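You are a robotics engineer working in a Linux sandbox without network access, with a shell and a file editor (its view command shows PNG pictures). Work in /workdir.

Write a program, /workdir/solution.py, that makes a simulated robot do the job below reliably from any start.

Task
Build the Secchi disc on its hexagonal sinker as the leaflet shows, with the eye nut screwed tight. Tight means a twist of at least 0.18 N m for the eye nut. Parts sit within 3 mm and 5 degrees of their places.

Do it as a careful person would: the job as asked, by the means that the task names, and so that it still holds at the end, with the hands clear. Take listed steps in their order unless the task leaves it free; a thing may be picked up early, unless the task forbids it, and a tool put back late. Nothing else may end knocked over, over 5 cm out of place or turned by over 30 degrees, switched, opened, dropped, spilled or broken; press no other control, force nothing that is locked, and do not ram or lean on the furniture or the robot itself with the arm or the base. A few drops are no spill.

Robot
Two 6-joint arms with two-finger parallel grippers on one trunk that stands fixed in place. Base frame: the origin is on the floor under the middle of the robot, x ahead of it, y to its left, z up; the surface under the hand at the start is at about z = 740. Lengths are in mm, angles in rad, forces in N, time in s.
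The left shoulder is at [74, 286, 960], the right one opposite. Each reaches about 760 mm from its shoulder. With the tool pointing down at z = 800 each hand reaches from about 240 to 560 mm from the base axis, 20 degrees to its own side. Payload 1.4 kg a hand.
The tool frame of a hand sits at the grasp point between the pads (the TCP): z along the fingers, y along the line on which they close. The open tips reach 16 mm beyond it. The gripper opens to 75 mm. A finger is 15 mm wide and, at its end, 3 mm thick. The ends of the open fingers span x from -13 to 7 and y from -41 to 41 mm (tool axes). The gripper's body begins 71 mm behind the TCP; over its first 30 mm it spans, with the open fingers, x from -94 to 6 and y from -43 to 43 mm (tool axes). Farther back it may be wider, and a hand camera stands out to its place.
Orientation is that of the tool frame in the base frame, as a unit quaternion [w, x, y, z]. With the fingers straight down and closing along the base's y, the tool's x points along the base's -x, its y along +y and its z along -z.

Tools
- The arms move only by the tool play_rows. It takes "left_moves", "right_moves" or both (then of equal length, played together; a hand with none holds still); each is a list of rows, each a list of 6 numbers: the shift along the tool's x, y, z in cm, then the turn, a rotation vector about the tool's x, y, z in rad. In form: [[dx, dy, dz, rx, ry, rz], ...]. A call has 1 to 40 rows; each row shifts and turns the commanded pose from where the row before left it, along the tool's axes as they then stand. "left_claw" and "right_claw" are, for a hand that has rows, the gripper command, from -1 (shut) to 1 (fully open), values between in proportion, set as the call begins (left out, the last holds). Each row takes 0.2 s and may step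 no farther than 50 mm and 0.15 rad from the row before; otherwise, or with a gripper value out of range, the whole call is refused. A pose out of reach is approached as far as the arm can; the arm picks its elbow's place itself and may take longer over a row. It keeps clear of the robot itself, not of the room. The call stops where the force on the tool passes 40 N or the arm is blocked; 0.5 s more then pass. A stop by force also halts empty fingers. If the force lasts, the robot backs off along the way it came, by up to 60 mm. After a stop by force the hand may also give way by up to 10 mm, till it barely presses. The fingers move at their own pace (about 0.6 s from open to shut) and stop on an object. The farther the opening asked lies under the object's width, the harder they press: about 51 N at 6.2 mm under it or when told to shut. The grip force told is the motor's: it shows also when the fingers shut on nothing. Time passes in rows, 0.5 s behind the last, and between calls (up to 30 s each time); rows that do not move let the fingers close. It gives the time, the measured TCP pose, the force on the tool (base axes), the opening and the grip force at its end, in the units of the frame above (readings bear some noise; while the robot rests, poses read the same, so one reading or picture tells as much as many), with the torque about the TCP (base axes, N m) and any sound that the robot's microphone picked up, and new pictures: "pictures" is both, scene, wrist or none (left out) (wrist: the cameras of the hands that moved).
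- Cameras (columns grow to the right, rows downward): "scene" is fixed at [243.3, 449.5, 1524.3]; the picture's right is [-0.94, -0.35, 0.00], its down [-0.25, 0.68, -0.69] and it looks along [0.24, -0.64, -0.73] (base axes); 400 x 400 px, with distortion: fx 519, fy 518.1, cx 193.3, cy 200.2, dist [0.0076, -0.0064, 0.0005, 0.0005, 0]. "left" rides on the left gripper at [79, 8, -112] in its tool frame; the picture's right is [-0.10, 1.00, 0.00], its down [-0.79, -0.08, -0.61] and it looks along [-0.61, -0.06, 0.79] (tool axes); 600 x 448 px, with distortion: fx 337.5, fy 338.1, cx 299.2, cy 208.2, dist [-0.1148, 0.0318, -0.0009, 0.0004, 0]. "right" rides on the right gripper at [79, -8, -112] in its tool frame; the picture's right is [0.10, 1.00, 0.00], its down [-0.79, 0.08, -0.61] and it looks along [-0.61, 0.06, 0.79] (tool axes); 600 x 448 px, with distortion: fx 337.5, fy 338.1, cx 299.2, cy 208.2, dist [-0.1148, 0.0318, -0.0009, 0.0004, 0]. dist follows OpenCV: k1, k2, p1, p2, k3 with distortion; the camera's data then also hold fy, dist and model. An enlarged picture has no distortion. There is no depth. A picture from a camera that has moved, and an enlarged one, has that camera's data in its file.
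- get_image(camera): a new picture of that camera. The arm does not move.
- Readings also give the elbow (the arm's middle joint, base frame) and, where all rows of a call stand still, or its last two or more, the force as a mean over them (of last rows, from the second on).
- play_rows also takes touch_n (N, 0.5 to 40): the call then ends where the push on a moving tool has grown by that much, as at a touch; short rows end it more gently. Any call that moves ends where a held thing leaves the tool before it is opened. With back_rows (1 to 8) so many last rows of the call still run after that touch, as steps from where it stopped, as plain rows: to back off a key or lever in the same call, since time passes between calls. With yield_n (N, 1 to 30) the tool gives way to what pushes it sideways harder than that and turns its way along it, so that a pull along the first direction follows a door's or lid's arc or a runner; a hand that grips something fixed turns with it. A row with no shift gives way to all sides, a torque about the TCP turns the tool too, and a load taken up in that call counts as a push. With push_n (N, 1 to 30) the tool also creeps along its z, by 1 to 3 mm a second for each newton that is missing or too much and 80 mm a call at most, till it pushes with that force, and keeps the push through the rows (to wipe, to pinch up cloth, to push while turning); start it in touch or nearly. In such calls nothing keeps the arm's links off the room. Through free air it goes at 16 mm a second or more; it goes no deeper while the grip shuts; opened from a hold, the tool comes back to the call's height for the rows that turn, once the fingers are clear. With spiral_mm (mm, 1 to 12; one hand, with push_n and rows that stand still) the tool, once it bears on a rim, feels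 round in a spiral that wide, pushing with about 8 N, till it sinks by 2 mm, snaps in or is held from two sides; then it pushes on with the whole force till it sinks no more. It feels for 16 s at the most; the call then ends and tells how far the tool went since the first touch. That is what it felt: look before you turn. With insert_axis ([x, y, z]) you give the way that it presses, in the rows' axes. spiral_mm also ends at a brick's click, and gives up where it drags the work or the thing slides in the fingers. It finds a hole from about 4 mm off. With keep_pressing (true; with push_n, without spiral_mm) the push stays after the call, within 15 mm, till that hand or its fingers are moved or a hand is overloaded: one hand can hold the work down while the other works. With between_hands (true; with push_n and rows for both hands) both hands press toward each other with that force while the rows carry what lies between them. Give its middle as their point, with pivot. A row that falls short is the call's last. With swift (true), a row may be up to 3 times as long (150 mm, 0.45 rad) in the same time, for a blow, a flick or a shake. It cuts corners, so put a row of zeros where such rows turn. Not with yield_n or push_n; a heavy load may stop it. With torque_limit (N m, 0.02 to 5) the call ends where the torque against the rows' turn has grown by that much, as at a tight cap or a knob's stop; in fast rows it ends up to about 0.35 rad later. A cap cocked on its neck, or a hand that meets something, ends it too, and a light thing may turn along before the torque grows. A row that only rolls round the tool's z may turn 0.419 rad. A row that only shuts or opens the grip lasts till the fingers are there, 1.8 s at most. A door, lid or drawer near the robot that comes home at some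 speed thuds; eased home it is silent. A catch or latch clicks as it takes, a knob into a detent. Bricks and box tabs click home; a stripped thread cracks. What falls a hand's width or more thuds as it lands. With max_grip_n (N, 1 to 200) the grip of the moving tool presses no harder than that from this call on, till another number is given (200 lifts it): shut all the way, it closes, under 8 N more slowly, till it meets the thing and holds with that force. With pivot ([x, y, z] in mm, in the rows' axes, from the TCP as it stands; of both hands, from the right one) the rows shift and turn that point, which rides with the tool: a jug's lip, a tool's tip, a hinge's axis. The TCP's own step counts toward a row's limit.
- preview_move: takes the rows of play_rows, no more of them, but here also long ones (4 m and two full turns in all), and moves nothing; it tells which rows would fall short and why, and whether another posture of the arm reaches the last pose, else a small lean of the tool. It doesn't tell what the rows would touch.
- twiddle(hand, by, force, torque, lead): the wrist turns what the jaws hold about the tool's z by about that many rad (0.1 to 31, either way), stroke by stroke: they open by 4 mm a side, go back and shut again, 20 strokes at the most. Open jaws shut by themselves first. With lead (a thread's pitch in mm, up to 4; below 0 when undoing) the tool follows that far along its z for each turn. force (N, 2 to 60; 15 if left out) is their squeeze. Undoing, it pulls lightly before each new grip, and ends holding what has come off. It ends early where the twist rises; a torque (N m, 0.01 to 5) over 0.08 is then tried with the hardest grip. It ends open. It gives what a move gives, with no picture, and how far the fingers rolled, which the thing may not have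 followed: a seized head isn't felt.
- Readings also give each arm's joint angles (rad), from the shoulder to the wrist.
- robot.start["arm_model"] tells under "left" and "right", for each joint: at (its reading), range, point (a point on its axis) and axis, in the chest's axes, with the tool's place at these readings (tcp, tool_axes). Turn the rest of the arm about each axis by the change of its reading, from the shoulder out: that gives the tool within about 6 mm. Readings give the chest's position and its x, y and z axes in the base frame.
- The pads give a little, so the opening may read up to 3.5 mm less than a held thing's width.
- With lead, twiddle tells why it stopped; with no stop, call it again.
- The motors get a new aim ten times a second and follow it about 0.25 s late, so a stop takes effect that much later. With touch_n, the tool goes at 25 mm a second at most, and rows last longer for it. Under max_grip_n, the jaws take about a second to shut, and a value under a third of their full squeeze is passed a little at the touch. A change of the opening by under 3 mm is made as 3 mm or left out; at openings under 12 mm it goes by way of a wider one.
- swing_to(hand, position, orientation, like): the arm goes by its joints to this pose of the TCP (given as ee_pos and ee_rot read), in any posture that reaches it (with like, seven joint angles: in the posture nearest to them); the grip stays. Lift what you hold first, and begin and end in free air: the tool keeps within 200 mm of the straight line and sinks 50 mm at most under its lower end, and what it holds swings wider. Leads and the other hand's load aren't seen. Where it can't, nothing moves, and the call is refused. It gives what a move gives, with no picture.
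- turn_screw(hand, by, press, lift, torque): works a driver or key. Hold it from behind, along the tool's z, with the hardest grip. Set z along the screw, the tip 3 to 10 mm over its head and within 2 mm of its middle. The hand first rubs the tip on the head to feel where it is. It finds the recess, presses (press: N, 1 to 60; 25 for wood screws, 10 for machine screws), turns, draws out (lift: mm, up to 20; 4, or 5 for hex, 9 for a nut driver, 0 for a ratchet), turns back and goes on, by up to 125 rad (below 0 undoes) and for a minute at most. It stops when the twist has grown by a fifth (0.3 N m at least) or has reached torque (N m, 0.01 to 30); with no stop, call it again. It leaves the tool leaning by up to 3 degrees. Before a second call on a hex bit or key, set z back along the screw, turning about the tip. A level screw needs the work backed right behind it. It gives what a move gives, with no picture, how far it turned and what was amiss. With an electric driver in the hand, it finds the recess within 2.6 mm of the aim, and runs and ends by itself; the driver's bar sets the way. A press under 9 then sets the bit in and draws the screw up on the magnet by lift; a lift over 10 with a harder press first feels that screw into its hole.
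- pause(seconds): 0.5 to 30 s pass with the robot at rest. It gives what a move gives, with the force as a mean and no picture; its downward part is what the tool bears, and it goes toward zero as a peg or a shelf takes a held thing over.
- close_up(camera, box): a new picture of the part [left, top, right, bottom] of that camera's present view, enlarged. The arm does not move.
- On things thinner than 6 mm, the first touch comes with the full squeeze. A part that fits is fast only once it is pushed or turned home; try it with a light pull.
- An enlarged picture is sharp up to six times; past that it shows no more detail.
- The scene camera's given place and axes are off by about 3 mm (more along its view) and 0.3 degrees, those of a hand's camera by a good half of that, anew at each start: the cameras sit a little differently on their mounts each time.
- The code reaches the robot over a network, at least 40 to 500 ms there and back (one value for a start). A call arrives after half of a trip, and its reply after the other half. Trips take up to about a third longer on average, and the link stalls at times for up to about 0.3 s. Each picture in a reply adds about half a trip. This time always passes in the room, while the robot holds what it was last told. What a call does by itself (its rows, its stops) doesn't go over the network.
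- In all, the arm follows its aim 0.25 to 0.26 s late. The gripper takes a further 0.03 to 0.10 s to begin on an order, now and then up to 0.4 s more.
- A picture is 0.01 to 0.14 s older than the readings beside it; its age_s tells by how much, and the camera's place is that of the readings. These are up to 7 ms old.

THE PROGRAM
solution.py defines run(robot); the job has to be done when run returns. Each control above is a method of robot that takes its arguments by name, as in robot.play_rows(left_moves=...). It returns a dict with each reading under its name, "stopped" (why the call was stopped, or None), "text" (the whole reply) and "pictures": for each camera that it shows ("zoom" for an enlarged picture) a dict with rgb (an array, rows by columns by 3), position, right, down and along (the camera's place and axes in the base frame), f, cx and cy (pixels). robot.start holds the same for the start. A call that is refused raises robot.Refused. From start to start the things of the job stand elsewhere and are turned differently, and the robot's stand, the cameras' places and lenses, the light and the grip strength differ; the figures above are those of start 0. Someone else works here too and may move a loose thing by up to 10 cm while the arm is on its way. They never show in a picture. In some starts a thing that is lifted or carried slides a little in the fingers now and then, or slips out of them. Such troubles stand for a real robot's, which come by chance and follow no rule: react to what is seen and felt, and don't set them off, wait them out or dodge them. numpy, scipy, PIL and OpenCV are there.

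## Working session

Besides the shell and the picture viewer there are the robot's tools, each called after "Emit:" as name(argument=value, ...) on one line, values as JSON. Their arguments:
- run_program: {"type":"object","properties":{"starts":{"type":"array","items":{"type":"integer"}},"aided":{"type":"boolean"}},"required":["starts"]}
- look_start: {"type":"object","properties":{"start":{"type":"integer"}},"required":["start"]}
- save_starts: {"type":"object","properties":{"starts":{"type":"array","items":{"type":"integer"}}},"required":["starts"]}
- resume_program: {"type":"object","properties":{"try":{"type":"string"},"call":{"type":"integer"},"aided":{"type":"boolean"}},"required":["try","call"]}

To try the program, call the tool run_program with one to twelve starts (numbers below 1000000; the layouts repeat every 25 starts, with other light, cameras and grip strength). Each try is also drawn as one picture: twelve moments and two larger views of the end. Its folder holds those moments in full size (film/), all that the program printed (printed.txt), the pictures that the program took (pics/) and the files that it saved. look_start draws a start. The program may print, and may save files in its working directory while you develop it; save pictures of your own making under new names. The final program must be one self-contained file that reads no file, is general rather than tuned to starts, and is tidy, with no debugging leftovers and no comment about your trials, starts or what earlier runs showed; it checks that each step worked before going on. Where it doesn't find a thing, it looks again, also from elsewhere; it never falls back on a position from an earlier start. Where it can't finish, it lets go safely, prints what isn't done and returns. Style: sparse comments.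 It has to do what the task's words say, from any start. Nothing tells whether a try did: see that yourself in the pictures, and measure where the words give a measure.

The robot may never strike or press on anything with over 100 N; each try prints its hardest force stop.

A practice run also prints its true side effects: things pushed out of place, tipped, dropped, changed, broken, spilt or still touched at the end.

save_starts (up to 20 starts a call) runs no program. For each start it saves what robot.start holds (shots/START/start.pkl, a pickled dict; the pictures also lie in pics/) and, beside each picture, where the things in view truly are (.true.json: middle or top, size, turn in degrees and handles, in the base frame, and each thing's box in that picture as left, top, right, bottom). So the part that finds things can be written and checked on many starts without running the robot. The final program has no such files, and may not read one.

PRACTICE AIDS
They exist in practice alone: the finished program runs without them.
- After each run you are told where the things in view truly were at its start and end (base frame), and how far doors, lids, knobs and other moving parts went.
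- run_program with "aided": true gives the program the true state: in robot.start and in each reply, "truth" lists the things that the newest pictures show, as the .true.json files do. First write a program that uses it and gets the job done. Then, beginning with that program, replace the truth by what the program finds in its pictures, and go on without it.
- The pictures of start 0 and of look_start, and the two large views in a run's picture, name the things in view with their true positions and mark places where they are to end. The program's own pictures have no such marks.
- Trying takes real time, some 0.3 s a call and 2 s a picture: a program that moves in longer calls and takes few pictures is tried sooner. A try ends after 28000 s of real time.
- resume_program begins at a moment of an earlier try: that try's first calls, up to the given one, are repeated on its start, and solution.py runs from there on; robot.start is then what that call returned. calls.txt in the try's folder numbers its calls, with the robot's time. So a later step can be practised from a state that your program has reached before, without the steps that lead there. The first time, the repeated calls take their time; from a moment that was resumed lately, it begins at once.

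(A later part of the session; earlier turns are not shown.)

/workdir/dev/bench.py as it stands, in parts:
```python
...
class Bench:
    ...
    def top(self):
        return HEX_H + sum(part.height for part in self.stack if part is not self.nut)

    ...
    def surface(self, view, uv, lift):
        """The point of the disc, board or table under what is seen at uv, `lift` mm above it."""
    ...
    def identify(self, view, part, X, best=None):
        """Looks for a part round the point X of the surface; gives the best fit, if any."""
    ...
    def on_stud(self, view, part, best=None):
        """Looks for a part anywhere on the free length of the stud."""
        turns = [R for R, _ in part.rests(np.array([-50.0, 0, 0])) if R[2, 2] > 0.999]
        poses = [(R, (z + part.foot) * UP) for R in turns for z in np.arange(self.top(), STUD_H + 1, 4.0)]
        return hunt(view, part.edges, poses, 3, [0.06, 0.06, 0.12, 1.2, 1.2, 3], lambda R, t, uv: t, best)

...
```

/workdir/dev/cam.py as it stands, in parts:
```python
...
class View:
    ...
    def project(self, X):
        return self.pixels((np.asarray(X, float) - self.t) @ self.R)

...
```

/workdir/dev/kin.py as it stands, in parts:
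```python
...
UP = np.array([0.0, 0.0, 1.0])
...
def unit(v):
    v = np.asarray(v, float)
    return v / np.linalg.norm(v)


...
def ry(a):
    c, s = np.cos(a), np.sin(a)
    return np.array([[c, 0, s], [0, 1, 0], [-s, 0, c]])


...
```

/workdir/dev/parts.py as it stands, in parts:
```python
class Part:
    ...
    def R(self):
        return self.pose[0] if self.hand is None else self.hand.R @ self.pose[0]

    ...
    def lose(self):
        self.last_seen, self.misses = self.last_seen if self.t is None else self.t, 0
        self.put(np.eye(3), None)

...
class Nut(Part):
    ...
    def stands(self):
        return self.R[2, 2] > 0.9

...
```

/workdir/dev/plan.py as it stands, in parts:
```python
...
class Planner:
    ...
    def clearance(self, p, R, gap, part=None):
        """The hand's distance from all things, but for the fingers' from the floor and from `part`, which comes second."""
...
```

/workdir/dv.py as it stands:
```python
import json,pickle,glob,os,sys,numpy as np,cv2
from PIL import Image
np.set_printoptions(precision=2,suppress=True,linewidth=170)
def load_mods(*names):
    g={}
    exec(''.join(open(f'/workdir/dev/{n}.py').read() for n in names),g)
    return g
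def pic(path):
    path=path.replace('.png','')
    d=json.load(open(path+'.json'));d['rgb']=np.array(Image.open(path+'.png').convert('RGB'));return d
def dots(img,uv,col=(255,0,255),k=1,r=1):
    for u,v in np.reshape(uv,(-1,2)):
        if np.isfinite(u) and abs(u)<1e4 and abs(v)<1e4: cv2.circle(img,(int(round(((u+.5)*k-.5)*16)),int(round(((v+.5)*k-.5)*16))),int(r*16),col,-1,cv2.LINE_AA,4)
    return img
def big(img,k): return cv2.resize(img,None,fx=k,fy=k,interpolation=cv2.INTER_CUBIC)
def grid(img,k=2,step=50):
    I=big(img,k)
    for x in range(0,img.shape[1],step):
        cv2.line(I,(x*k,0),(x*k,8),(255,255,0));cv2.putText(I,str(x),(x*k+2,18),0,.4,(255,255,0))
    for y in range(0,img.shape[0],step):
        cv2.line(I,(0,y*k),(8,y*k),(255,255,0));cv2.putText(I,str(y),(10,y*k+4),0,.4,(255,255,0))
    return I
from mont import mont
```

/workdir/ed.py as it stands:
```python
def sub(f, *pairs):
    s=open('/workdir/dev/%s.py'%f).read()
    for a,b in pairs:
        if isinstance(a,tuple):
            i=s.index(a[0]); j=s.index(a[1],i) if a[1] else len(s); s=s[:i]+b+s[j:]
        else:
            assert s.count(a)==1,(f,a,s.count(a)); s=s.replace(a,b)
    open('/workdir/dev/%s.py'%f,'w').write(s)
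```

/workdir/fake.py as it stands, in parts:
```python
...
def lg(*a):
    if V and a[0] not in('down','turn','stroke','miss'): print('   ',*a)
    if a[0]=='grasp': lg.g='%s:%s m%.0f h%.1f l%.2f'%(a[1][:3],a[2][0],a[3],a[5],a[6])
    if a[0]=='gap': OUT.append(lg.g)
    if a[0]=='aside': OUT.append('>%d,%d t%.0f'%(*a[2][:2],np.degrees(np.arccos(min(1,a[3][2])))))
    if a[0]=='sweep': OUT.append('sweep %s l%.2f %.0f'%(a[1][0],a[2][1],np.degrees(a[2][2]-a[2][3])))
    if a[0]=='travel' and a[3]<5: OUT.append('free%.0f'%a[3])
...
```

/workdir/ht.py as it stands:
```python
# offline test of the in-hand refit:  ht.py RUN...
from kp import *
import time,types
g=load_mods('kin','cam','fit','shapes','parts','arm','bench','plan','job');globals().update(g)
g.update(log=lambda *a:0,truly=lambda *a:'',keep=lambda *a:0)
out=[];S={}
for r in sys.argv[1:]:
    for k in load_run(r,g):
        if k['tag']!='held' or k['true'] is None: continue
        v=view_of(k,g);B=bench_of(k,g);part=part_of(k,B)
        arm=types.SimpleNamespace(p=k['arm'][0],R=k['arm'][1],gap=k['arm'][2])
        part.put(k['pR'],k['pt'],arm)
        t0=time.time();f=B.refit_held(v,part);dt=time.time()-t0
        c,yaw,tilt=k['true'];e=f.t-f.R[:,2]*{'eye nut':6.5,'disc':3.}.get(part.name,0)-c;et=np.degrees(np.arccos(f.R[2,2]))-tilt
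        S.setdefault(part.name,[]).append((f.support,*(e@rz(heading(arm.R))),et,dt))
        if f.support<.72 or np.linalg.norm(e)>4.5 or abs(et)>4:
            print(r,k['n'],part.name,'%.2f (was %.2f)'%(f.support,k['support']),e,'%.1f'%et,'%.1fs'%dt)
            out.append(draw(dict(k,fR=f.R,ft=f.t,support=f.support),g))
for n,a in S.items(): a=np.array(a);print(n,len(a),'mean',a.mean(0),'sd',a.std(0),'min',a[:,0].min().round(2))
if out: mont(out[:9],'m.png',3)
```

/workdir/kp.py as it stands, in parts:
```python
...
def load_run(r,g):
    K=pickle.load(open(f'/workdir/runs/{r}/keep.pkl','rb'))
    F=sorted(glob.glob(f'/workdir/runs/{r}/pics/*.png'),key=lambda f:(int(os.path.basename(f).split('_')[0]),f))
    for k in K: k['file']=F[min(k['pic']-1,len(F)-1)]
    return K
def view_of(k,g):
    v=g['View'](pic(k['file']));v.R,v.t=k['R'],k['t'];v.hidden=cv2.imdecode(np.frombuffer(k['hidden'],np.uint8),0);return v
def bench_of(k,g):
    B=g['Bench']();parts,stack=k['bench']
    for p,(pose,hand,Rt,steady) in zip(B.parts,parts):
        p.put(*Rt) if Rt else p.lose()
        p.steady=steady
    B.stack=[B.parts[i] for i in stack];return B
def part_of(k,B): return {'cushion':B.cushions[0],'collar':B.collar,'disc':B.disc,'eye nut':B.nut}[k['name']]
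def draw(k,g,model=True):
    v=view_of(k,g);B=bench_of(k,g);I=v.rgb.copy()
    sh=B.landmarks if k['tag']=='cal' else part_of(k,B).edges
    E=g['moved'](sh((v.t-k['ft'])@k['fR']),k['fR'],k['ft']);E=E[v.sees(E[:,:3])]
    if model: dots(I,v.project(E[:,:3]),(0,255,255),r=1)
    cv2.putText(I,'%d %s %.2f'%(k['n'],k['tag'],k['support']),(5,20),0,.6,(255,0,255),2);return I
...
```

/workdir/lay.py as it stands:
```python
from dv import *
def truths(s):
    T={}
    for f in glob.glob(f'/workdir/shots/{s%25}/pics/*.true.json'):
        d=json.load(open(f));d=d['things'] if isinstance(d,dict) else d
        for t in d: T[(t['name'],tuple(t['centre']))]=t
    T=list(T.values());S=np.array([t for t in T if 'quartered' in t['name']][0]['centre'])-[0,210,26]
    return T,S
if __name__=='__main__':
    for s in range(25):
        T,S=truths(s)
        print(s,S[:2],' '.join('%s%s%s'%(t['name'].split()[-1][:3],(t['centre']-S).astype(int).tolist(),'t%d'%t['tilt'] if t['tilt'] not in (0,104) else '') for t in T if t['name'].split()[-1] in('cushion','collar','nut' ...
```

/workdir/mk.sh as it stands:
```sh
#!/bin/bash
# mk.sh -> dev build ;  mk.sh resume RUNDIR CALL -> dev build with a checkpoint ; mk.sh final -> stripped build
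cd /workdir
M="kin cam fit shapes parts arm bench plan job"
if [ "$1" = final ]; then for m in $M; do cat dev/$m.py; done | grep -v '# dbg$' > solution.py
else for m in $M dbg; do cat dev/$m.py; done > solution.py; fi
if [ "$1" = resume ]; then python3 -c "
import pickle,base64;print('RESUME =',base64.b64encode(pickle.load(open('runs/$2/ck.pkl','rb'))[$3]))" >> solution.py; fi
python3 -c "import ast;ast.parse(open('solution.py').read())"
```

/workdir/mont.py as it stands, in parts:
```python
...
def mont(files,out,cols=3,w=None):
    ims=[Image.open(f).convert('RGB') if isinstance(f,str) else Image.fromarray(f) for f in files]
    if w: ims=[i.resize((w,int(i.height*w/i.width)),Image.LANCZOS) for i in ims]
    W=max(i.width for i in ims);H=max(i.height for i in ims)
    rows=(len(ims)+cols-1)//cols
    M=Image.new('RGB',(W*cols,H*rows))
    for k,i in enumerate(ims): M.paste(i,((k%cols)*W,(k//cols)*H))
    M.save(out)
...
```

```bash
cd /workdir; python3 - <<'E'
from ed import sub
sub('parts',
 (('        """Across the eye; as it lies','        out = []\n        for y, middle'),'''        """Across the eye; as it lies, also aslant, end to end, and by the wire with one finger in the eye."""
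        radii = [self.R @ ry(a)[:, 0] for a in ((0,) if self.stands() else (0, -0.3, 0.3, -0.6, 0.6))]
        holds = [(e, self.t, self.width) for e in radii]
        if abs(self.R[2, 2]) < 0.5:
            holds.append((unit(self.R[:, 2] * [1, 1, 0]), self.t - 8 * self.R[:, 2] * [1, 1, 0], self.height + 1))
            holds += [(unit(e * [1, 1, 0]), self.t + s * self.eye_r * e, 2 * self.wire + 1) for e in radii for s in (-1, 1)]
'''))
sub('plan',
 ("    for tilt in np.arange(0, 0.37, 0.04):","    for tilt in np.arange(0, 0.37, 0.04) if abs(th[1]) < 6 else ():"),
 ("[:150]","[:400]"),
 ("lift < 3.3","lift < 3"))
E
sed -i "s/lg.g='%s:%s m%.0f h%.1f l%.2f'%(a\[1\]\[:3\],a\[2\]\[0\],a\[3\],a\[5\],a\[6\])/lg.g='%s:%s m%.0f h%.1f l%.2f g%d'%(a[1][:3],a[2][0],a[3],a[5],a[6],a[7])/" fake.py
./mk.sh; export OMP_NUM_THREADS=1; python3 fake.py $(seq 0 12) > f1.txt & python3 fake.py $(seq 13 24) > f2.txt; wait; cat f1.txt f2.txt | sed -E 's/(cus|col|dis):[^|]*\| (>[^|]*\| )?//g' | cut -c1-230
```

```text
0 [ 492. -120.] True 9s eye:r m29 h-0.8 l0.63 g49 | >-190,-155 t18 | eye:r m38 h1.4 l0.50 g49 | sweep r l0.45 138
1 [492. -20.] True 10s eye:r m10 h-0.6 l0.50 g22 | >-190,19 t104 | eye:r m29 h-0.1 l0.63 g49 | >-190,19 t18 | eye:r m36 h1.7 l0.50 g49 | sweep r l0.45 138
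2 [492. -70.] True 9s eye:r m12 h-0.2 l0.50 g22 | >-40,-304 t104 | eye:r m31 h-0.3 l0.75 g49 | >-40,-304 t11 | eye:r m38 h1.5 l0.50 g49 | sweep r l0.45 138
3 [492.  30.] True 10s eye:r m12 h-0.0 l0.50 g22 | >-190,-105 t104 | eye:l m29 h0.2 l0.63 g49 | >-190,-104 t18 | eye:l m36 h-1.7 l0.50 g49 | sweep l l0.45 138
4 [492. -20.] True 9s eye:r m6 h-1.1 l0.20 g22 | >-90,-304 t104 | eye:r m28 h-1.5 l0.75 g49 | >-90,-304 t11 | eye:r m38 h-1.4 l0.50 g49 | sweep r l0.45 138
5 [542.  30.] True 10s eye:r m11 h0.1 l0.63 g22 | >-15,-305 t104 | eye:r m23 h1.6 l0.75 g49 | >-40,-304 t11 | eye:r m36 h1.5 l0.75 g49 | sweep l l0.85 138
6 [ 542. -120.] True 9s eye:l m12 h-0.5 l0.63 g49 | >-190,70 t18 | eye:r m42 h-0.1 l0.50 g49 | sweep r l0.45 138
7 [492. -20.] True 10s eye:r m26 h1.1 l0.75 g49 | >-90,-304 t21 | eye:r m38 h-1.4 l0.50 g49 | sweep r l0.45 138
8 [ 492. -120.] True 8s eye:r m8 h0.1 l0.50 g22 | >-65,-304 t104 | eye:r m30 h-0.6 l0.75 g49 | >-65,-304 t11 | eye:r m38 h1.5 l0.50 g49 | sweep r l0.45 138
9 [542.  30.] True 9s eye:r m31 h1.1 l0.75 g49 | >-190,-130 t11 | eye:l m40 h-0.2 l0.63 g49 | sweep l l0.85 138
10 [492. -70.] True 9s eye:r m33 h0.5 l0.75 g49 | >-90,-304 t11 | eye:r m38 h-1.4 l0.50 g49 | sweep r l0.45 138
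11 [492.  30.] True 10s eye:r m12 h-0.1 l0.50 g22 | >34,-280 t104 | eye:r m27 h-1.5 l0.75 g49 | >9,-304 t11 | eye:r m37 h1.5 l0.63 g49 | sweep r l0.65 133
12 [492.  80.] True 9s eye:l m12 h-0.1 l0.50 g22 | >-190,-4 t104 | eye:l m28 h-1.2 l0.75 g49 | >-190,-4 t11 | eye:r m40 h-0.0 l0.75 g49 | sweep l l0.45 138
13 [ 492. -120.] True 9s eye:r m33 h-0.5 l0.75 g49 | >-15,-304 t11 | eye:r m38 h1.5 l0.50 g49 | sweep r l0.45 138
14 [492. -20.] True 8s eye:r m34 h0.0 l0.75 g49 | >9,-304 t11 | eye:r m38 h1.5 l0.50 g49 | sweep r l0.45 138
15 [492. -70.] True 10s eye:r m11 h-0.5 l0.50 g22 | >-65,-304 t104 | eye:r m28 h-1.5 l0.75 g49 | >-90,-304 t11 | eye:r m38 h-1.4 l0.50 g49 | sweep r l0.45 138
16 [492. -20.] True 10s eye:r m29 h1.6 l0.75 g49 | >-190,-130 t11 | eye:l m41 h-0.1 l0.63 g49 | sweep l l0.65 138
17 [492. -70.] True 10s eye:r m10 h0.6 l0.50 g49 | >-90,-304 t104 | eye:r m28 h-1.5 l0.75 g49 | >-90,-304 t11 | eye:r m38 h-1.4 l0.50 g49 | sweep r l0.45 138
18 [542. -70.] True 11s eye:r m17 h0.8 l0.75 g49 | >-190,-205 t18 | eye:r m38 h1.2 l0.63 g49 | sweep r l0.55 133
19 [492.  30.] True 9s eye:r m10 h0.4 l0.35 g22 | >-90,-305 t104 | eye:r m26 h1.6 l0.63 g49 | >-90,-304 t18 | eye:r m37 h-1.4 l0.63 g49 | sweep r l0.65 133
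20 [542.  30.] True 9s eye:r m12 h-0.0 l0.50 g22 | >-15,-305 t104 | eye:r m28 h1.5 l0.75 g49 | >-40,-304 t11 | eye:r m36 h1.5 l0.75 g49 | sweep l l0.85 138
21 [492. -70.] True 10s eye:l m34 h-0.2 l0.75 g49 | >-190,195 t11 | eye:r m42 h0.1 l0.50 g49 | sweep r l0.45 138
22 [492.  80.] False 44s !! Trying again: there is no way to take the eye nut | !! Trying again: there is no way to take the eye nut | !! Trying again: there is no way to take the eye nut | !! Trying again: there is no way to take
23 [592. -20.] True 7s eye:r m12 h-0.1 l0.50 g22 | >-190,-55 t104 | eye:l m32 h-0.1 l0.75 g49 | >-190,-54 t11 | eye:r m38 h-0.2 l0.75 g49 | sweep r l1.15 124
24 [492. -20.] True 9s eye:r m12 h-0.1 l0.50 g22 | >-190,-105 t104 | eye:l m32 h0.1 l0.75 g49 | >-190,-54 t11 | eye:l m33 h-1.7 l0.50 g49 | sweep l l0.65 138
```

```bash
cd /workdir; python3 - <<'E'
from ed import sub
sub('plan',
 ("lift = max(0.0, 1.4 - self.clearance(p, R, gap, part)[1])","lift = max(0.0, 1.0 - 0.72 * self.clearance(p, R, gap, part)[1])"),
 ("lift < 3 ","lift < 2.9 "),("- 3 * lift +","- 4 * lift +"))
sub('job',("np.abs(miss) < np.array","np.abs(miss - 0.4 * UP) < np.array"))
E
./mk.sh; export OMP_NUM_THREADS=1; python3 fake.py $(seq 0 12) > f1.txt & python3 fake.py $(seq 13 24) > f2.txt; wait; cat f1.txt f2.txt | sed -E 's/(cus|col|dis):[^|]*\| (>[^|]*\| )?//g' | cut -c1-200;  python3 fake.py -j $(seq 100 124) > f1.txt & python3 fake.py -j $(seq 125 149) > f2.txt; wait; cat f1.txt f2.txt | grep -E 'False|!!|REACH|free' | cut -c1-400
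```

```text
0 [ 492. -120.] True 9s eye:r m29 h-0.8 l0.63 g49 | >-190,-155 t18 | eye:r m38 h1.4 l0.50 g49 | sweep r l0.45 138
1 [492. -20.] True 10s eye:r m10 h-0.6 l0.50 g22 | >-190,19 t104 | eye:r m29 h-0.1 l0.63 g49 | >-190,19 t18 | eye:r m36 h1.7 l0.50 g49 | sweep r l0.45 138
2 [492. -70.] True 9s eye:r m19 h-0.8 l0.75 g49 | >-65,-304 t16 | eye:r m38 h1.6 l0.50 g49 | sweep r l0.45 138
3 [492.  30.] True 10s eye:r m12 h-0.0 l0.50 g22 | >-190,-105 t104 | eye:l m29 h0.2 l0.63 g49 | >-190,-104 t18 | eye:l m36 h-1.7 l0.50 g49 | sweep l l0.45 138
4 [492. -20.] True 9s eye:r m6 h-1.1 l0.20 g22 | >-90,-304 t104 | eye:r m28 h-1.5 l0.75 g49 | >-90,-304 t11 | eye:r m38 h-1.4 l0.50 g49 | sweep r l0.45 138
5 [542.  30.] True 10s eye:r m11 h0.1 l0.63 g22 | >-15,-305 t104 | eye:r m23 h1.6 l0.75 g49 | >-40,-304 t11 | eye:r m36 h1.5 l0.75 g49 | sweep l l0.85 138
6 [ 542. -120.] True 9s eye:l m12 h-0.5 l0.63 g49 | >-190,70 t18 | eye:r m42 h-0.1 l0.50 g49 | sweep r l0.45 138
7 [492. -20.] True 10s eye:r m26 h1.1 l0.75 g49 | >-90,-304 t21 | eye:r m38 h-1.4 l0.50 g49 | sweep r l0.45 138
8 [ 492. -120.] True 8s eye:r m29 h-0.6 l0.75 g49 | >-190,-205 t0 | eye:r m39 h1.0 l0.50 g49 | sweep r l0.45 138
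9 [542.  30.] True 9s eye:r m31 h1.1 l0.75 g49 | >-190,-130 t11 | eye:l m40 h-0.2 l0.63 g49 | sweep l l0.85 138
10 [492. -70.] True 9s eye:r m33 h0.5 l0.75 g49 | >-90,-304 t11 | eye:r m38 h-1.4 l0.50 g49 | sweep r l0.45 138
11 [492.  30.] True 10s eye:r m12 h-0.1 l0.50 g22 | >34,-280 t104 | eye:r m28 h-1.5 l0.75 g49 | >9,-304 t11 | eye:r m37 h1.5 l0.63 g49 | sweep r l0.65 133
12 [492.  80.] True 9s eye:l m12 h-0.1 l0.50 g22 | >-190,-4 t104 | eye:l m29 h-1.2 l0.75 g49 | >-190,-4 t11 | eye:r m40 h-0.0 l0.75 g49 | sweep l l0.45 138
13 [ 492. -120.] True 10s eye:r m33 h-0.5 l0.75 g49 | >-15,-304 t11 | eye:r m38 h1.5 l0.50 g49 | sweep r l0.45 138
14 [492. -20.] True 8s eye:r m34 h0.0 l0.75 g49 | >9,-304 t11 | eye:r m38 h1.5 l0.50 g49 | sweep r l0.45 138
15 [492. -70.] True 11s eye:r m11 h-0.5 l0.50 g22 | >-65,-304 t104 | eye:r m28 h-1.5 l0.75 g49 | >-90,-304 t11 | eye:r m38 h-1.4 l0.50 g49 | sweep r l0.45 138
16 [492. -20.] True 10s eye:r m29 h1.6 l0.75 g49 | >-190,-130 t11 | eye:l m41 h-0.1 l0.63 g49 | sweep l l0.65 138
17 [492. -70.] True 10s eye:r m10 h0.6 l0.50 g49 | >-90,-304 t104 | eye:r m28 h-1.5 l0.75 g49 | >-90,-304 t11 | eye:r m38 h-1.4 l0.50 g49 | sweep r l0.45 138
18 [542. -70.] True 10s eye:r m17 h0.8 l0.75 g49 | >-190,-205 t18 | eye:r m38 h1.2 l0.63 g49 | sweep r l0.55 133
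19 [492.  30.] True 9s eye:r m12 h0.1 l0.50 g22 | >-90,-305 t104 | eye:r m28 h1.5 l0.75 g49 | >-90,-304 t11 | eye:r m37 h-1.4 l0.63 g49 | sweep r l0.65 133
20 [542.  30.] True 10s eye:r m12 h-0.0 l0.50 g22 | >-15,-305 t104 | eye:r m28 h1.5 l0.75 g49 | >-40,-304 t11 | eye:r m36 h1.5 l0.75 g49 | sweep l l0.85 138
21 [492. -70.] True 10s eye:l m34 h-0.2 l0.75 g49 | >-190,195 t11 | eye:r m42 h0.1 l0.50 g49 | sweep r l0.45 138
22 [492.  80.] True 10s eye:r m21 h1.5 l0.75 g49 | >-190,-205 t11 | eye:l m40 h-0.8 l0.50 g49 | sweep l l0.45 138
23 [592. -20.] True 8s eye:r m12 h-0.1 l0.50 g22 | >-190,-55 t104 | eye:l m32 h-0.1 l0.75 g49 | >-190,-54 t11 | eye:r m38 h-0.2 l0.75 g49 | sweep r l1.15 124
24 [492. -20.] True 9s eye:r m12 h-0.1 l0.50 g22 | >-190,-105 t104 | eye:l m32 h0.1 l0.75 g49 | >-190,-54 t11 | eye:l m33 h-1.7 l0.50 g49 | sweep l l0.65 138
```

```bash
cd /workdir; cat > t.py <<'E'
from kp import *
import time
g=load_mods('kin','cam','fit','shapes','parts','arm','bench');globals().update(g)
rng=np.random.default_rng(0);S={};out=[]
for r in sys.argv[1:]:
    for i,k in enumerate(load_run(r,g)):
        if k['tag']!='measure' or k['true'] is None: continue
        c,yaw,tilt=k['true'];v=view_of(k,g);B=bench_of(k,g);part=part_of(k,B)
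        if np.linalg.norm(v.project(c)-[300,224])>120: continue
        stud=np.linalg.norm(c[:2])<5
        if k['name']=='eye nut' and not stud: continue
        if k['name'] in('cushion','collar') and not stud and i%4: continue
        if stud and len(B.stack) and (B.top()>c[2]): continue
        part.lose();t0=time.time()
        if stud: f=B.on_stud(v,part)
        else:
            X=B.surface(v,v.project(c),8)+np.r_[rng.normal(0,28 if part is B.disc else 5,2),0];f=B.identify(v,part,X)
        e=f.t-f.R[:,2]*{'eye nut':6.5,'disc':3.}.get(part.name,0)-c;dt=time.time()-t0
        key=part.name+' stud'*int(stud);S.setdefault(key,[]).append((f.support,*e,dt))
        if f.support<.7 or np.linalg.norm(e)>4: print(r,k['n'],key,'%.2f (was %.2f)'%(f.support,k['support']),e);out.append(draw(dict(k,fR=f.R,ft=f.t,support=f.support),g))
for n,a in S.items(): a=np.array(a);print(n,len(a),'mean',a.mean(0),'sd',a.std(0),'min',a[:,0].min().round(2))
if out: mont(out[:9],'m.png',3)
E
R="019_start126 019_start130 019_start131 019_start133 019_start137 019_start148"; python3 t.py $R; Q=1 python3 nt.py $R >f1.txt; cat f1.txt; python3 t.py $R > /dev/null
```

```text
019_start126 155 disc 0.69 (was 0.88) [-0.24  0.35 -0.15]
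019_start126 213 disc 0.29 (was 0.90) [-10.1  -83.34   6.95]
019_start126 243 disc 0.34 (was 0.87) [-84.04 -23.01  33.8 ]
019_start131 150 disc 0.27 (was 0.88) [112.6  124.55  -3.13]
019_start131 513 disc 0.31 (was 0.86) [-23.94 -11.2   16.6 ]
019_start131 520 disc 0.21 (was 0.87) [-18.67 -42.44  17.8 ]
019_start133 711 disc 0.49 (was 0.88) [260.21 206.34  16.12]
019_start137 119 disc 0.39 (was 0.91) [ 69.62 -35.21   0.27]
019_start148 181 disc 0.33 (was 0.90) [ -0.81 -66.61   5.31]
019_start148 186 disc 0.45 (was 0.82) [ -1.45 -16.38   1.6 ]
cushion stud 20 mean [ 0.93 -0.19  0.64  0.32  0.08] sd [0.03 0.41 0.53 0.34 0.01] min 0.88
disc 24 mean [ 0.68 12.88  2.35  3.97  0.51] sd [ 0.27 61.02 55.27  8.44  0.13] min 0.21
disc stud 12 mean [ 0.88 -0.39  0.53  0.48  0.52] sd [0.05 0.87 0.49 0.56 0.09] min 0.8
cushion 12 mean [ 0.96 -0.34  0.36 -0.01  0.02] sd [0.07 0.64 0.74 0.35 0.03] min 0.73
collar 8 mean [ 0.97  0.31 -0.07  0.35  0.08] sd [0.02 0.65 0.44 0.34 0.04] min 0.93
collar stud 21 mean [0.85 0.48 0.74 0.52 0.15] sd [0.03 0.69 0.49 0.42 0.05] min 0.79
eye nut stud 23 mean [ 0.88 -0.53 -0.03  0.54  0.15] sd [0.03 0.36 0.31 0.46 0.06] min 0.81
None 67 bad 3 weak 1 0.31s
```

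```bash
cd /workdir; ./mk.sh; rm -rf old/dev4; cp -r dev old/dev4
```

```text
(no output)
```

Emit:
run_program(starts=[128,129,158,136], aided=true)

```text
start 128: the program ran to its end; ended at 1309 s after 836 calls; force stops 0; side effects: none; picture: runs/020_start128/film.png
truly, at the start (base frame, mm): rubber cushion middle [421.0, -27.0, 752.0], turned 103.0 degrees; rubber cushion middle [404.0, -102.0, 752.0], turned 47.0 degrees; quartered disc middle [492.0, 240.0, 774.0], turned -90.0 degrees; brass collar middle [554.0, -217.0, 744.0], turned -93.0 degrees; eye nut middle [481.0, -28.0, 757.0], turned 155.0 degrees; hexagonal sinker middle [492.0, 30.0, 791.0], turned -90.0 degrees; green work board middle [492.0, 80.0, 757.0], turned -90.0 degrees; secchi disc leaflet middle [703.0, 41.0, 883.0], turned -90.0 degrees
truly, at the end (base frame, mm): rubber cushion middle [493.0, 30.0, 810.0], turned 63.0 degrees; quartered disc middle [493.0, 29.0, 796.0], turned -90.0 degrees; brass collar middle [493.0, 29.0, 818.0], turned -69.0 degrees; eye nut middle [492.0, 30.0, 848.0], turned 18.0 degrees
5.8] [-1.77 -0.77 -2.3 ]
[784] turn -1.78 12 0.11 7.6 [-0.5 -2.1 -4.6] [-1.82 -0.29 -1.92]
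[790] stroke 7.6 0.01 ERR [ 0.   0.  -0.8] yaw -144.0 tilt 0
[791] turn 0.27 12 0.1 7.6 [ 5.4 -5.7  1.5] [0.86 0.47 1.17]
[792] turn -0.08 12 0.11 7.6 [ 0.2 -0.7  0.6] [ 0.98 -0.32  0.57]
[793] turn -0.43 12 0.11 7.6 [ 5.1 -4.5  1. ] [-0.2  -1.74  0.88]
[794] turn -0.78 12 0.11 7.6 [-7.   2.8 -2.1] [-0.36 -0.98 -0.08]
[795] turn -1.13 12 0.13 7.6 [ 1.9 -1.6  1. ] [-1.03 -1.27  0.2 ]
[796] turn -1.48 12 0.03 7.6 [-5.5  0.8  0.2] [-1.29 -1.45 -0.11]
[797] turn -1.78 12 0.1 7.6 [-11.3   3.7  -0.1] [-1.83 -0.57 -0.43]
[802] stroke 7.0 -0.03 ERR [ 0.   0.  -0.4] yaw 36.0 tilt 0
[803] turn 0.27 12 0.09 7.0 [ 7.2 -5.5  2. ] [-0.33  0.38  2.48]
[804] turn -0.08 12 0.14 7.0 [ 5.2 -5.7  4.1] [-0.09 -0.1   2.48]
[805] turn -0.43 12 0.11 7.0 [-5.2  2.3  4.1] [-0.22 -0.36  1.45]
[806] turn -0.78 12 0.17 7.0 [-9.7  4.5  2.2] [-1.07  0.2   0.84]
[807] turn -1.13 12 0.09 7.0 [-5.8  2.4  2.6] [-0.98 -0.58  1.04]
[808] turn -1.48 12 0.14 7.0 [ 5.  -3.9  4.3] [-0.81  0.05  1.2 ]
[809] turn -1.78 12 0.12 7.0 [-3.4  0.4  3. ] [-1.35  0.64  0.06]
[814] stroke 7.3 -0.03 ERR [ 0.  0. -1.] yaw -145.0 tilt 0
[815] turn 0.27 12 0.17 7.3 [ 6.7 -7.8  2. ] [0.65 0.75 1.29]
[816] turn -0.08 12 0.13 7.3 [-3.6  2.8  0. ] [-0.75 -1.35  0.83]
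[817] turn -0.43 12 0.09 7.3 [ 2.  -1.9  1.2] [-0.33  0.08  0.89]
[818] turn -0.78 12 0.15 7.3 [-3.7  1.2  0.9] [-1.26 -0.1   0.16]
[819] turn -1.13 12 0.12 7.3 [-3.9  1.5  1.4] [-1.55 -0.38  0.08]
[820] turn -1.48 12 0.1 7.3 [-8.3  2.2 -0.4] [-1.38 -0.3   0.11]
[821] turn -1.78 12 0.12 7.3 [-11.2   4.    0. ] [-1.33 -0.28 -0.27]
[824] cal left 0 0.05 [0.02 0.03 0.04] [ 0.31  0.13 -0.08] [1.82 1.91 0.59] 0.7 200.82383952388417
[827] stroke 7.6 0.1 ERR [ 0.   0.  -0.5] yaw 36.0 tilt 0
[828] turn 0.27 12 0.49 7.3 [ 2.2 -2.8  1.6] [ 0.11 -0.1  -1.55]
[829] turn 0.24 22 0.58 7.3 [-5.3  2.9 -0.9] [-0.95 -0.9  -2.08]
[832] travel left [-48.06  31.21 197.38] 37.2 1
[834] cal left 0 0.0 [-0.05  0.   -0.07] [-1.15 -0.22  0.33] [1.14 1.27 0.57] 0.61 284.43827171886005
[835] measure eye nut 0.9 118 [ -0.3    0.7  106.57] [-0.01  0.01  1.  ] 19.0 ERR [-0.2  0.7  0.1] yaw 18.0 tilt 0
[835] STEP ['cushion', 'disc', 'cushion', 'collar'] board [492.0, 80.0, 757.0] -90.0 cpu 36
[835] STEP ['cushion', 'disc', 'cushion', 'collar', 'eye nut'] board [492.0, 80.0, 757.0] -90.0 cpu 36
[835] travel left [-242.45  391.97  230.93] 69.9 1
The Secchi disc is built and its eye nut is tight.

start 129: the program ran to its end; ended at 1296 s after 1159 calls; force stops 0; side effects: none; picture: runs/020_start129/film.png
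truly, at the start (base frame, mm): rubber cushion middle [499.0, -189.0, 752.0], turned -174.0 degrees; rubber cushion middle [389.0, -170.0, 752.0], turned 71.0 degrees; quartered disc middle [492.0, 190.0, 774.0], turned -90.0 degrees; brass collar middle [524.0, -244.0, 749.0], turned 116.0 degrees; eye nut middle [408.0, -237.0, 753.0], turned 33.0 degrees; hexagonal sinker middle [492.0, -20.0, 791.0], turned -90.0 degrees; green work board middle [492.0, 30.0, 757.0], turned -90.0 degrees; secchi disc leaflet middle [698.0, 28.0, 883.0], turned -92.0 degrees
truly, at the end (base frame, mm): rubber cushion middle [492.0, -19.0, 810.0], turned 67.0 degrees; quartered disc middle [492.0, -19.0, 796.0], turned -90.0 degrees; brass collar middle [492.0, -19.0, 818.0], turned 72.0 degrees; eye nut middle [492.0, -20.0, 848.0], turned 87.0 degrees
.03 12 0.1 7.0 [-7.6 -6.4  0.3] [ 0.86 -0.02 -0.01]
[1109] turn -0.38 12 0.09 7.0 [ 7.5  4.  -1. ] [0.73 0.2  0.51]
[1110] turn -0.56 12 0.04 7.0 [9.7 5.6 0.9] [0.88 0.37 0.64]
[1114] stroke 7.0 -0.03 ERR [0.  0.  0.8] yaw -81.0 tilt 0
[1115] turn 1.37 12 0.07 7.0 [7.4 2.  1.2] [ 0.14 -0.03 -0.15]
[1116] turn 1.02 12 0.05 7.0 [2.6 1.5 0.2] [ 0.63  0.36 -0.12]
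[1117] turn 0.67 12 0.04 7.0 [3.7 0.6 0.2] [ 0.16  0.11 -0.12]
[1118] turn 0.32 12 0.1 7.0 [7.5 4.5 0.5] [-0.15  0.3   0.14]
[1119] turn -0.03 12 0.12 7.0 [9.3 4.6 1.1] [ 0.64  0.37 -0.16]
[1120] turn -0.38 12 0.05 7.0 [-3.6 -3.3 -0.8] [ 0.44  0.17 -0.82]
[1121] turn -0.56 12 0.07 7.0 [-10.5  -8.6  -2.8] [ 0.97  0.17 -1.09]
[1125] stroke 7.3 0.04 ERR [0.  0.  1.2] yaw 99.0 tilt 0
[1126] turn 1.37 12 0.08 7.3 [3.2 1.9 2.9] [ 0.04 -0.41  2.13]
[1127] turn 1.02 12 0.11 7.3 [ 0.2 -0.5  1.7] [-0.32 -0.13  1.73]
[1128] turn 0.67 12 0.03 7.3 [6.1 1.8 5.1] [0.13 0.11 2.14]
[1129] turn 0.32 12 0.06 7.3 [-2.6 -2.   2.1] [0.58 0.02 1.64]
[1130] turn -0.03 12 0.04 7.3 [-3.8 -2.8  2.8] [-0.1  -0.12  1.36]
[1131] turn -0.38 12 0.06 7.3 [-1.4 -0.9  2.6] [ 0.95 -0.1   1.19]
[1132] turn -0.56 12 0.07 7.3 [-2.3 -2.3  1.8] [ 0.91 -0.13  0.93]
[1139] stroke 7.8 -0.03 ERR [0.  0.  0.6] yaw -82.0 tilt 0
[1140] turn 1.37 12 0.07 7.8 [-4.5 -2.3  0. ] [0.13 2.09 1.07]
[1141] turn 1.02 12 0.08 7.8 [2.4 1.3 0.9] [1.1  1.25 1.17]
[1142] turn 0.67 12 0.07 7.8 [-8.6 -6.1 -0.1] [1.23 0.87 1.04]
[1143] turn 0.32 12 0.09 7.8 [-6.5 -3.8 -0.6] [ 2.07 -0.14  0.98]
[1144] turn -0.03 12 0.08 7.8 [-4.5 -3.9  0.1] [ 2.01 -0.3   0.8 ]
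[1145] turn -0.38 12 0.14 7.8 [7.8 5.1 0.4] [ 2.15 -0.66  1.54]
[1146] turn -0.56 12 0.07 7.8 [10.5  7.2  2.4] [ 2.16 -0.55  1.15]
[1149] cal right 0 0.05 [ 0.03 -0.01 -0.04] [ 0.73  0.66 -0.52] [1.82 1.93 0.59] 0.73 209.15073611258723
[1151] stroke 7.8 0.02 ERR [0. 0. 1.] yaw 99.0 tilt 0
[1152] turn 1.37 12 0.53 8.6 [4.4 1.5 0.3] [ 0.07  1.68 -3.61]
[1155] travel right [-48.49 -30.52 198.29] 35.2 1
[1157] cal right 0 0.0 [ 0.02  0.01 -0.11] [-0.9  -0.25  0.74] [1.13 1.32 0.57] 0.69 296.6055511226206
[1158] measure eye nut 0.93 116 [ -1.41  -1.37 107.45] [-0.02 -0.02  1.  ] 86.8 ERR [-1.3 -1.3  0.9] yaw 87.0 tilt 0
[1158] STEP ['cushion', 'disc', 'cushion', 'collar'] board [492.0, 30.0, 757.0] -90.0 cpu 36
[1158] STEP ['cushion', 'disc', 'cushion', 'collar', 'eye nut'] board [492.0, 30.0, 757.0] -90.0 cpu 36
[1158] travel right [-245.93 -415.46  229.65] 82.8 1
The Secchi disc is built and its eye nut is tight.

start 158: the program ran to its end; ended at 625 s after 450 calls; force stops 0; side effects: none; picture: runs/020_start158/film.png
truly, at the start (base frame, mm): rubber cushion middle [578.0, -356.0, 744.0], turned -155.0 degrees; rubber cushion middle [491.0, -60.0, 752.0], turned -166.0 degrees; quartered disc middle [492.0, 90.0, 774.0], turned -90.0 degrees; brass collar middle [514.0, -328.0, 752.0], turned -38.0 degrees; eye nut middle [424.0, -340.0, 752.0], turned -127.0 degrees; green work board middle [492.0, -70.0, 757.0], turned -90.0 degrees; hexagonal sinker middle [492.0, -120.0, 791.0], turned -90.0 degrees
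truly, at the end (base frame, mm): rubber cushion middle [492.0, -121.0, 810.0], turned -86.0 degrees; rubber cushion middle [492.0, -121.0, 782.0], turned 134.0 degrees; quartered disc middle [491.0, -120.0, 796.0], turned -91.0 degrees; brass collar middle [492.0, -121.0, 818.0], turned -18.0 degrees; eye nut middle [492.0, -120.0, 848.0], turned -113.0 degrees; clipboard middle [550.0, 700.0, 859.0], turned -90.0 degrees; hexagonal sinker middle [492.0, -120.0, 791.0], turned -92.0 degrees
24 12 0.08 7.4 [ 2.2 -0.6 -0.9] [ 0.68 -0.78 -2.22]
[408] turn 0.89 12 0.08 7.4 [ 2.9  0.5 -1.5] [ 0.15 -0.29 -1.68]
[409] turn 0.54 12 0.08 7.4 [ 4.2  0.9 -2.5] [ 0.03 -0.59 -1.55]
[410] turn 0.19 12 0.1 7.4 [-1.5 -2.1 -5.1] [-1.16 -0.3  -1.58]
[411] turn -0.16 12 0.09 7.4 [-3.7 -2.1 -3.2] [-0.41 -0.59 -1.78]
[412] turn -0.51 12 0.14 7.4 [ 6.2  2.8 -2.9] [-0.05  0.   -0.99]
[413] turn -0.81 12 0.1 7.4 [11.5  3.9 -2.8] [ 0.17  0.9  -0.72]
[416] stroke 7.4 -0.04 ERR [0.  0.  0.9] yaw -89.0 tilt 0
[417] turn 1.24 12 0.01 7.4 [3.1 1.1 2.3] [0.83 0.32 1.39]
[418] turn 0.89 12 0.08 7.4 [-2.3 -0.3  0.6] [0.88 0.29 1.22]
[419] turn 0.54 12 0.11 7.4 [ 2.  -1.1  4.3] [ 1.32 -0.79  0.64]
[420] turn 0.19 12 0.08 7.4 [-4.6 -3.1  0.3] [ 0.89 -0.2   0.79]
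[421] turn -0.16 12 0.05 7.4 [-1.5 -1.6  1.1] [ 0.76 -0.29  0.69]
[422] turn -0.51 12 0.1 7.4 [-2.1 -1.7  0.1] [ 0.83 -0.51  0.79]
[423] turn -0.81 12 0.1 7.4 [-3.8 -3.2  1. ] [ 0.45 -0.37  0.38]
[426] stroke 7.4 -0.04 ERR [0.  0.  0.3] yaw 91.0 tilt 0
[427] turn 1.24 12 0.08 7.0 [4.1 0.9 1.4] [0.84 0.41 0.77]
[428] turn 0.89 12 0.11 7.0 [6.8 2.7 0.8] [ 1.42 -0.6   0.72]
[429] turn 0.54 12 0.12 7.0 [ 2.1 -0.5  2.9] [ 0.52  0.6  -0.27]
[430] turn 0.19 12 0.1 7.0 [-1.8 -0.3  0.3] [ 0.55 -0.41 -0.01]
[431] turn -0.16 12 0.06 7.0 [-2.1 -0.7 -0.6] [ 0.76 -0.48  0.2 ]
[432] turn -0.51 12 0.08 7.0 [-2.9 -2.   0.1] [ 0.45 -0.61  0.19]
[433] turn -0.81 12 0.07 7.0 [-2.7 -4.   0. ] [ 0.57 -0.38 -0.12]
[436] cal right 0 0.05 [-0.    0.09 -0.06] [ 0.29 -0.42 -0.21] [1.77 1.93 0.57] 0.68 199.5172108140743
[437] stroke 7.7 0.07 ERR [0.  0.  0.7] yaw -88.0 tilt 0
[438] turn 1.24 12 0.33 9.0 [ 2.4 -0.3  1.7] [ 0.42 -0.41  0.69]
[439] turn 1.21 22 0.43 7.4 [-1.7 -0.1  0.7] [ 0.48 -0.41  0.5 ]
[440] turn 1.18 27 0.45 7.4 [ 1.1 -1.1  2. ] [ 0.41 -0.43  0.4 ]
[441] turn 1.15 32 0.42 7.4 [ 2.5 -0.7  1.8] [0.15 0.26 0.58]
[442] turn 1.12 37 0.52 7.0 [ 1.6 -0.9  1.9] [0.19 0.15 0.47]
[446] travel right [-39.7  -16.51 205.52] 38.1 1
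[448] cal right 0 0.0 [-0.11  0.03  0.1 ] [-0.51 -0.16 -0.08] [1.05 1.33 0.57] 0.7 297.8073908231753
[449] measure eye nut 0.87 102 [ -1.01  -0.35 107.46] [-0.01 -0.01  1.  ] 67.3 ERR [-0.9 -0.3  1. ] yaw -113.0 tilt 0
[449] STEP ['cushion', 'disc', 'cushion', 'collar'] board [492.0, -70.0, 757.0] -90.0 cpu 19
[449] STEP ['cushion', 'disc', 'cushion', 'collar', 'eye nut'] board [492.0, -70.0, 757.0] -90.0 cpu 19
[449] travel right [-242.24 -310.19  231.74] 79.9 1
The Secchi disc is built and its eye nut is tight.

start 136: the program ran to its end; ended at 971 s after 701 calls; force stops 0; side effects: none; picture: runs/020_start136/film.png
truly, at the start (base frame, mm): rubber cushion middle [487.0, -92.0, 752.0], turned -90.0 degrees; rubber cushion middle [421.0, -64.0, 752.0], turned -56.0 degrees; quartered disc middle [492.0, 240.0, 774.0], turned -90.0 degrees; brass collar middle [497.0, -198.0, 749.0], turned 28.0 degrees; eye nut middle [581.0, -206.0, 749.0], turned 107.0 degrees; hexagonal sinker middle [492.0, 30.0, 791.0], turned -90.0 degrees; green work board middle [492.0, 80.0, 757.0], turned -90.0 degrees
truly, at the end (base frame, mm): rubber cushion middle [492.0, 29.0, 810.0], turned -74.0 degrees; quartered disc middle [492.0, 29.0, 796.0], turned -91.0 degrees; brass collar middle [493.0, 30.0, 818.0], turned -27.0 degrees; eye nut middle [492.0, 30.0, 848.0], turned 25.0 degrees
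 [ 0.33  0.13 -1.78]
[656] stroke 7.0 -0.04 ERR [0.  0.  0.6] yaw -143.0 tilt 0
[657] turn 0.29 12 0.09 7.0 [ 2.3 -1.9  1.9] [-0.84 -0.05 -0.56]
[658] turn -0.06 12 0.13 7.0 [ 1.2 -2.6  1.7] [-0.61  0.48 -0.24]
[659] turn -0.41 12 0.13 7.0 [ 5.8 -5.5  1.9] [-0.73  0.83 -0.08]
[660] turn -0.76 12 0.12 7.0 [ 3.3 -2.   0.5] [-1.67 -0.22 -0.28]
[661] turn -1.11 12 0.12 7.0 [-11.1   6.2   0.2] [-1.46  0.05 -1.1 ]
[662] turn -1.46 12 0.06 7.0 [-6.4  2.1  0.1] [ 0.83  2.48 -0.99]
[663] turn -1.76 12 0.04 7.0 [-0.8  0.6  0.3] [-0.19  0.44 -1.04]
[669] stroke 7.2 0.02 ERR [0. 0. 1.] yaw 37.0 tilt 0
[670] turn 0.29 12 0.09 7.2 [ 4.5 -3.4  1.2] [-0.46  0.24  0.95]
[671] turn -0.06 12 0.1 7.2 [ 7.5 -6.7  1.6] [-0.42  0.67  1.17]
[672] turn -0.41 12 0.12 7.2 [-4.4  1.   0.6] [-0.83  1.04  0.23]
[673] turn -0.76 12 0.03 7.2 [-2.1  0.8  0.2] [-0.68  1.57  0.46]
[674] turn -1.11 12 0.12 7.2 [ 6.2 -2.5  2.1] [-0.67  0.44  0.91]
[675] turn -1.46 12 0.05 7.2 [-5.8  2.4 -0.1] [-0.09  1.09 -0.  ]
[676] turn -1.76 12 0.12 7.2 [-14.    6.2  -0.1] [ 0.81  1.83 -0.31]
[679] cal left 0 0.05 [ 0.04 -0.    0.03] [ 0.09  0.15 -0.3 ] [1.81 1.92 0.6 ] 0.68 210.67212031808134
[680] stroke 7.2 -0.05 ERR [0.  0.  1.4] yaw -143.0 tilt 0
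[681] turn 0.29 12 0.12 7.2 [ 8.9 -7.7  2.3] [0.08 0.54 1.7 ]
[682] turn -0.06 12 0.06 7.2 [ 1.9 -3.   2.8] [-0.18  0.48  1.35]
[683] turn -0.41 12 0.09 7.2 [ 1.4 -1.2  2.6] [-0.09 -0.38  1.25]
[684] turn -0.76 12 0.16 7.2 [-1.7  1.1  3.7] [-1.15 -0.54  0.48]
[685] turn -1.11 12 0.06 7.2 [-5.8  2.6  2.4] [-0.35  0.82  0.47]
[686] turn -1.46 12 0.11 7.2 [-11.6   5.5   0.8] [-0.67 -1.64  0.3 ]
[687] turn -1.76 12 0.06 7.2 [-7.3  2.6  1. ] [-0.12  1.23 -0.01]
[691] stroke 10.6 0.19 ERR [0.  0.  0.8] yaw 47.0 tilt 0
[692] turn 0.61 22 0.22 7.2 [ 2.2 -1.8  0.1] [-0.5  -1.13 -0.68]
[693] turn 0.26 12 0.42 10.4 [ 2.8 -3.8  1.5] [ 0.11  0.61 -0.67]
[694] turn 0.23 22 0.53 10.4 [-4.2  1.5  0.1] [-0.29  0.02 -0.68]
[697] travel left [-48.55  30.44 198.04] 34.4 1
[699] cal left 0 0.0 [-0.01  0.04 -0.18] [ 0.43  0.28 -0.41] [1.43 1.51 0.59] 0.67 280.45952896718416
[700] measure eye nut 0.92 119 [ -0.59   1.08 107.36] [-0.01  0.01  1.  ] 25.5 ERR [-0.5  1.   0.9] yaw 25.0 tilt 0
[700] STEP ['cushion', 'disc', 'cushion', 'collar'] board [492.0, 80.0, 757.0] -90.0 cpu 23
[700] STEP ['cushion', 'disc', 'cushion', 'collar', 'eye nut'] board [492.0, 80.0, 757.0] -90.0 cpu 23
[700] travel left [-243.    400.92  232.39] 77.2 1
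The Secchi disc is built and its eye nut is tight.
```

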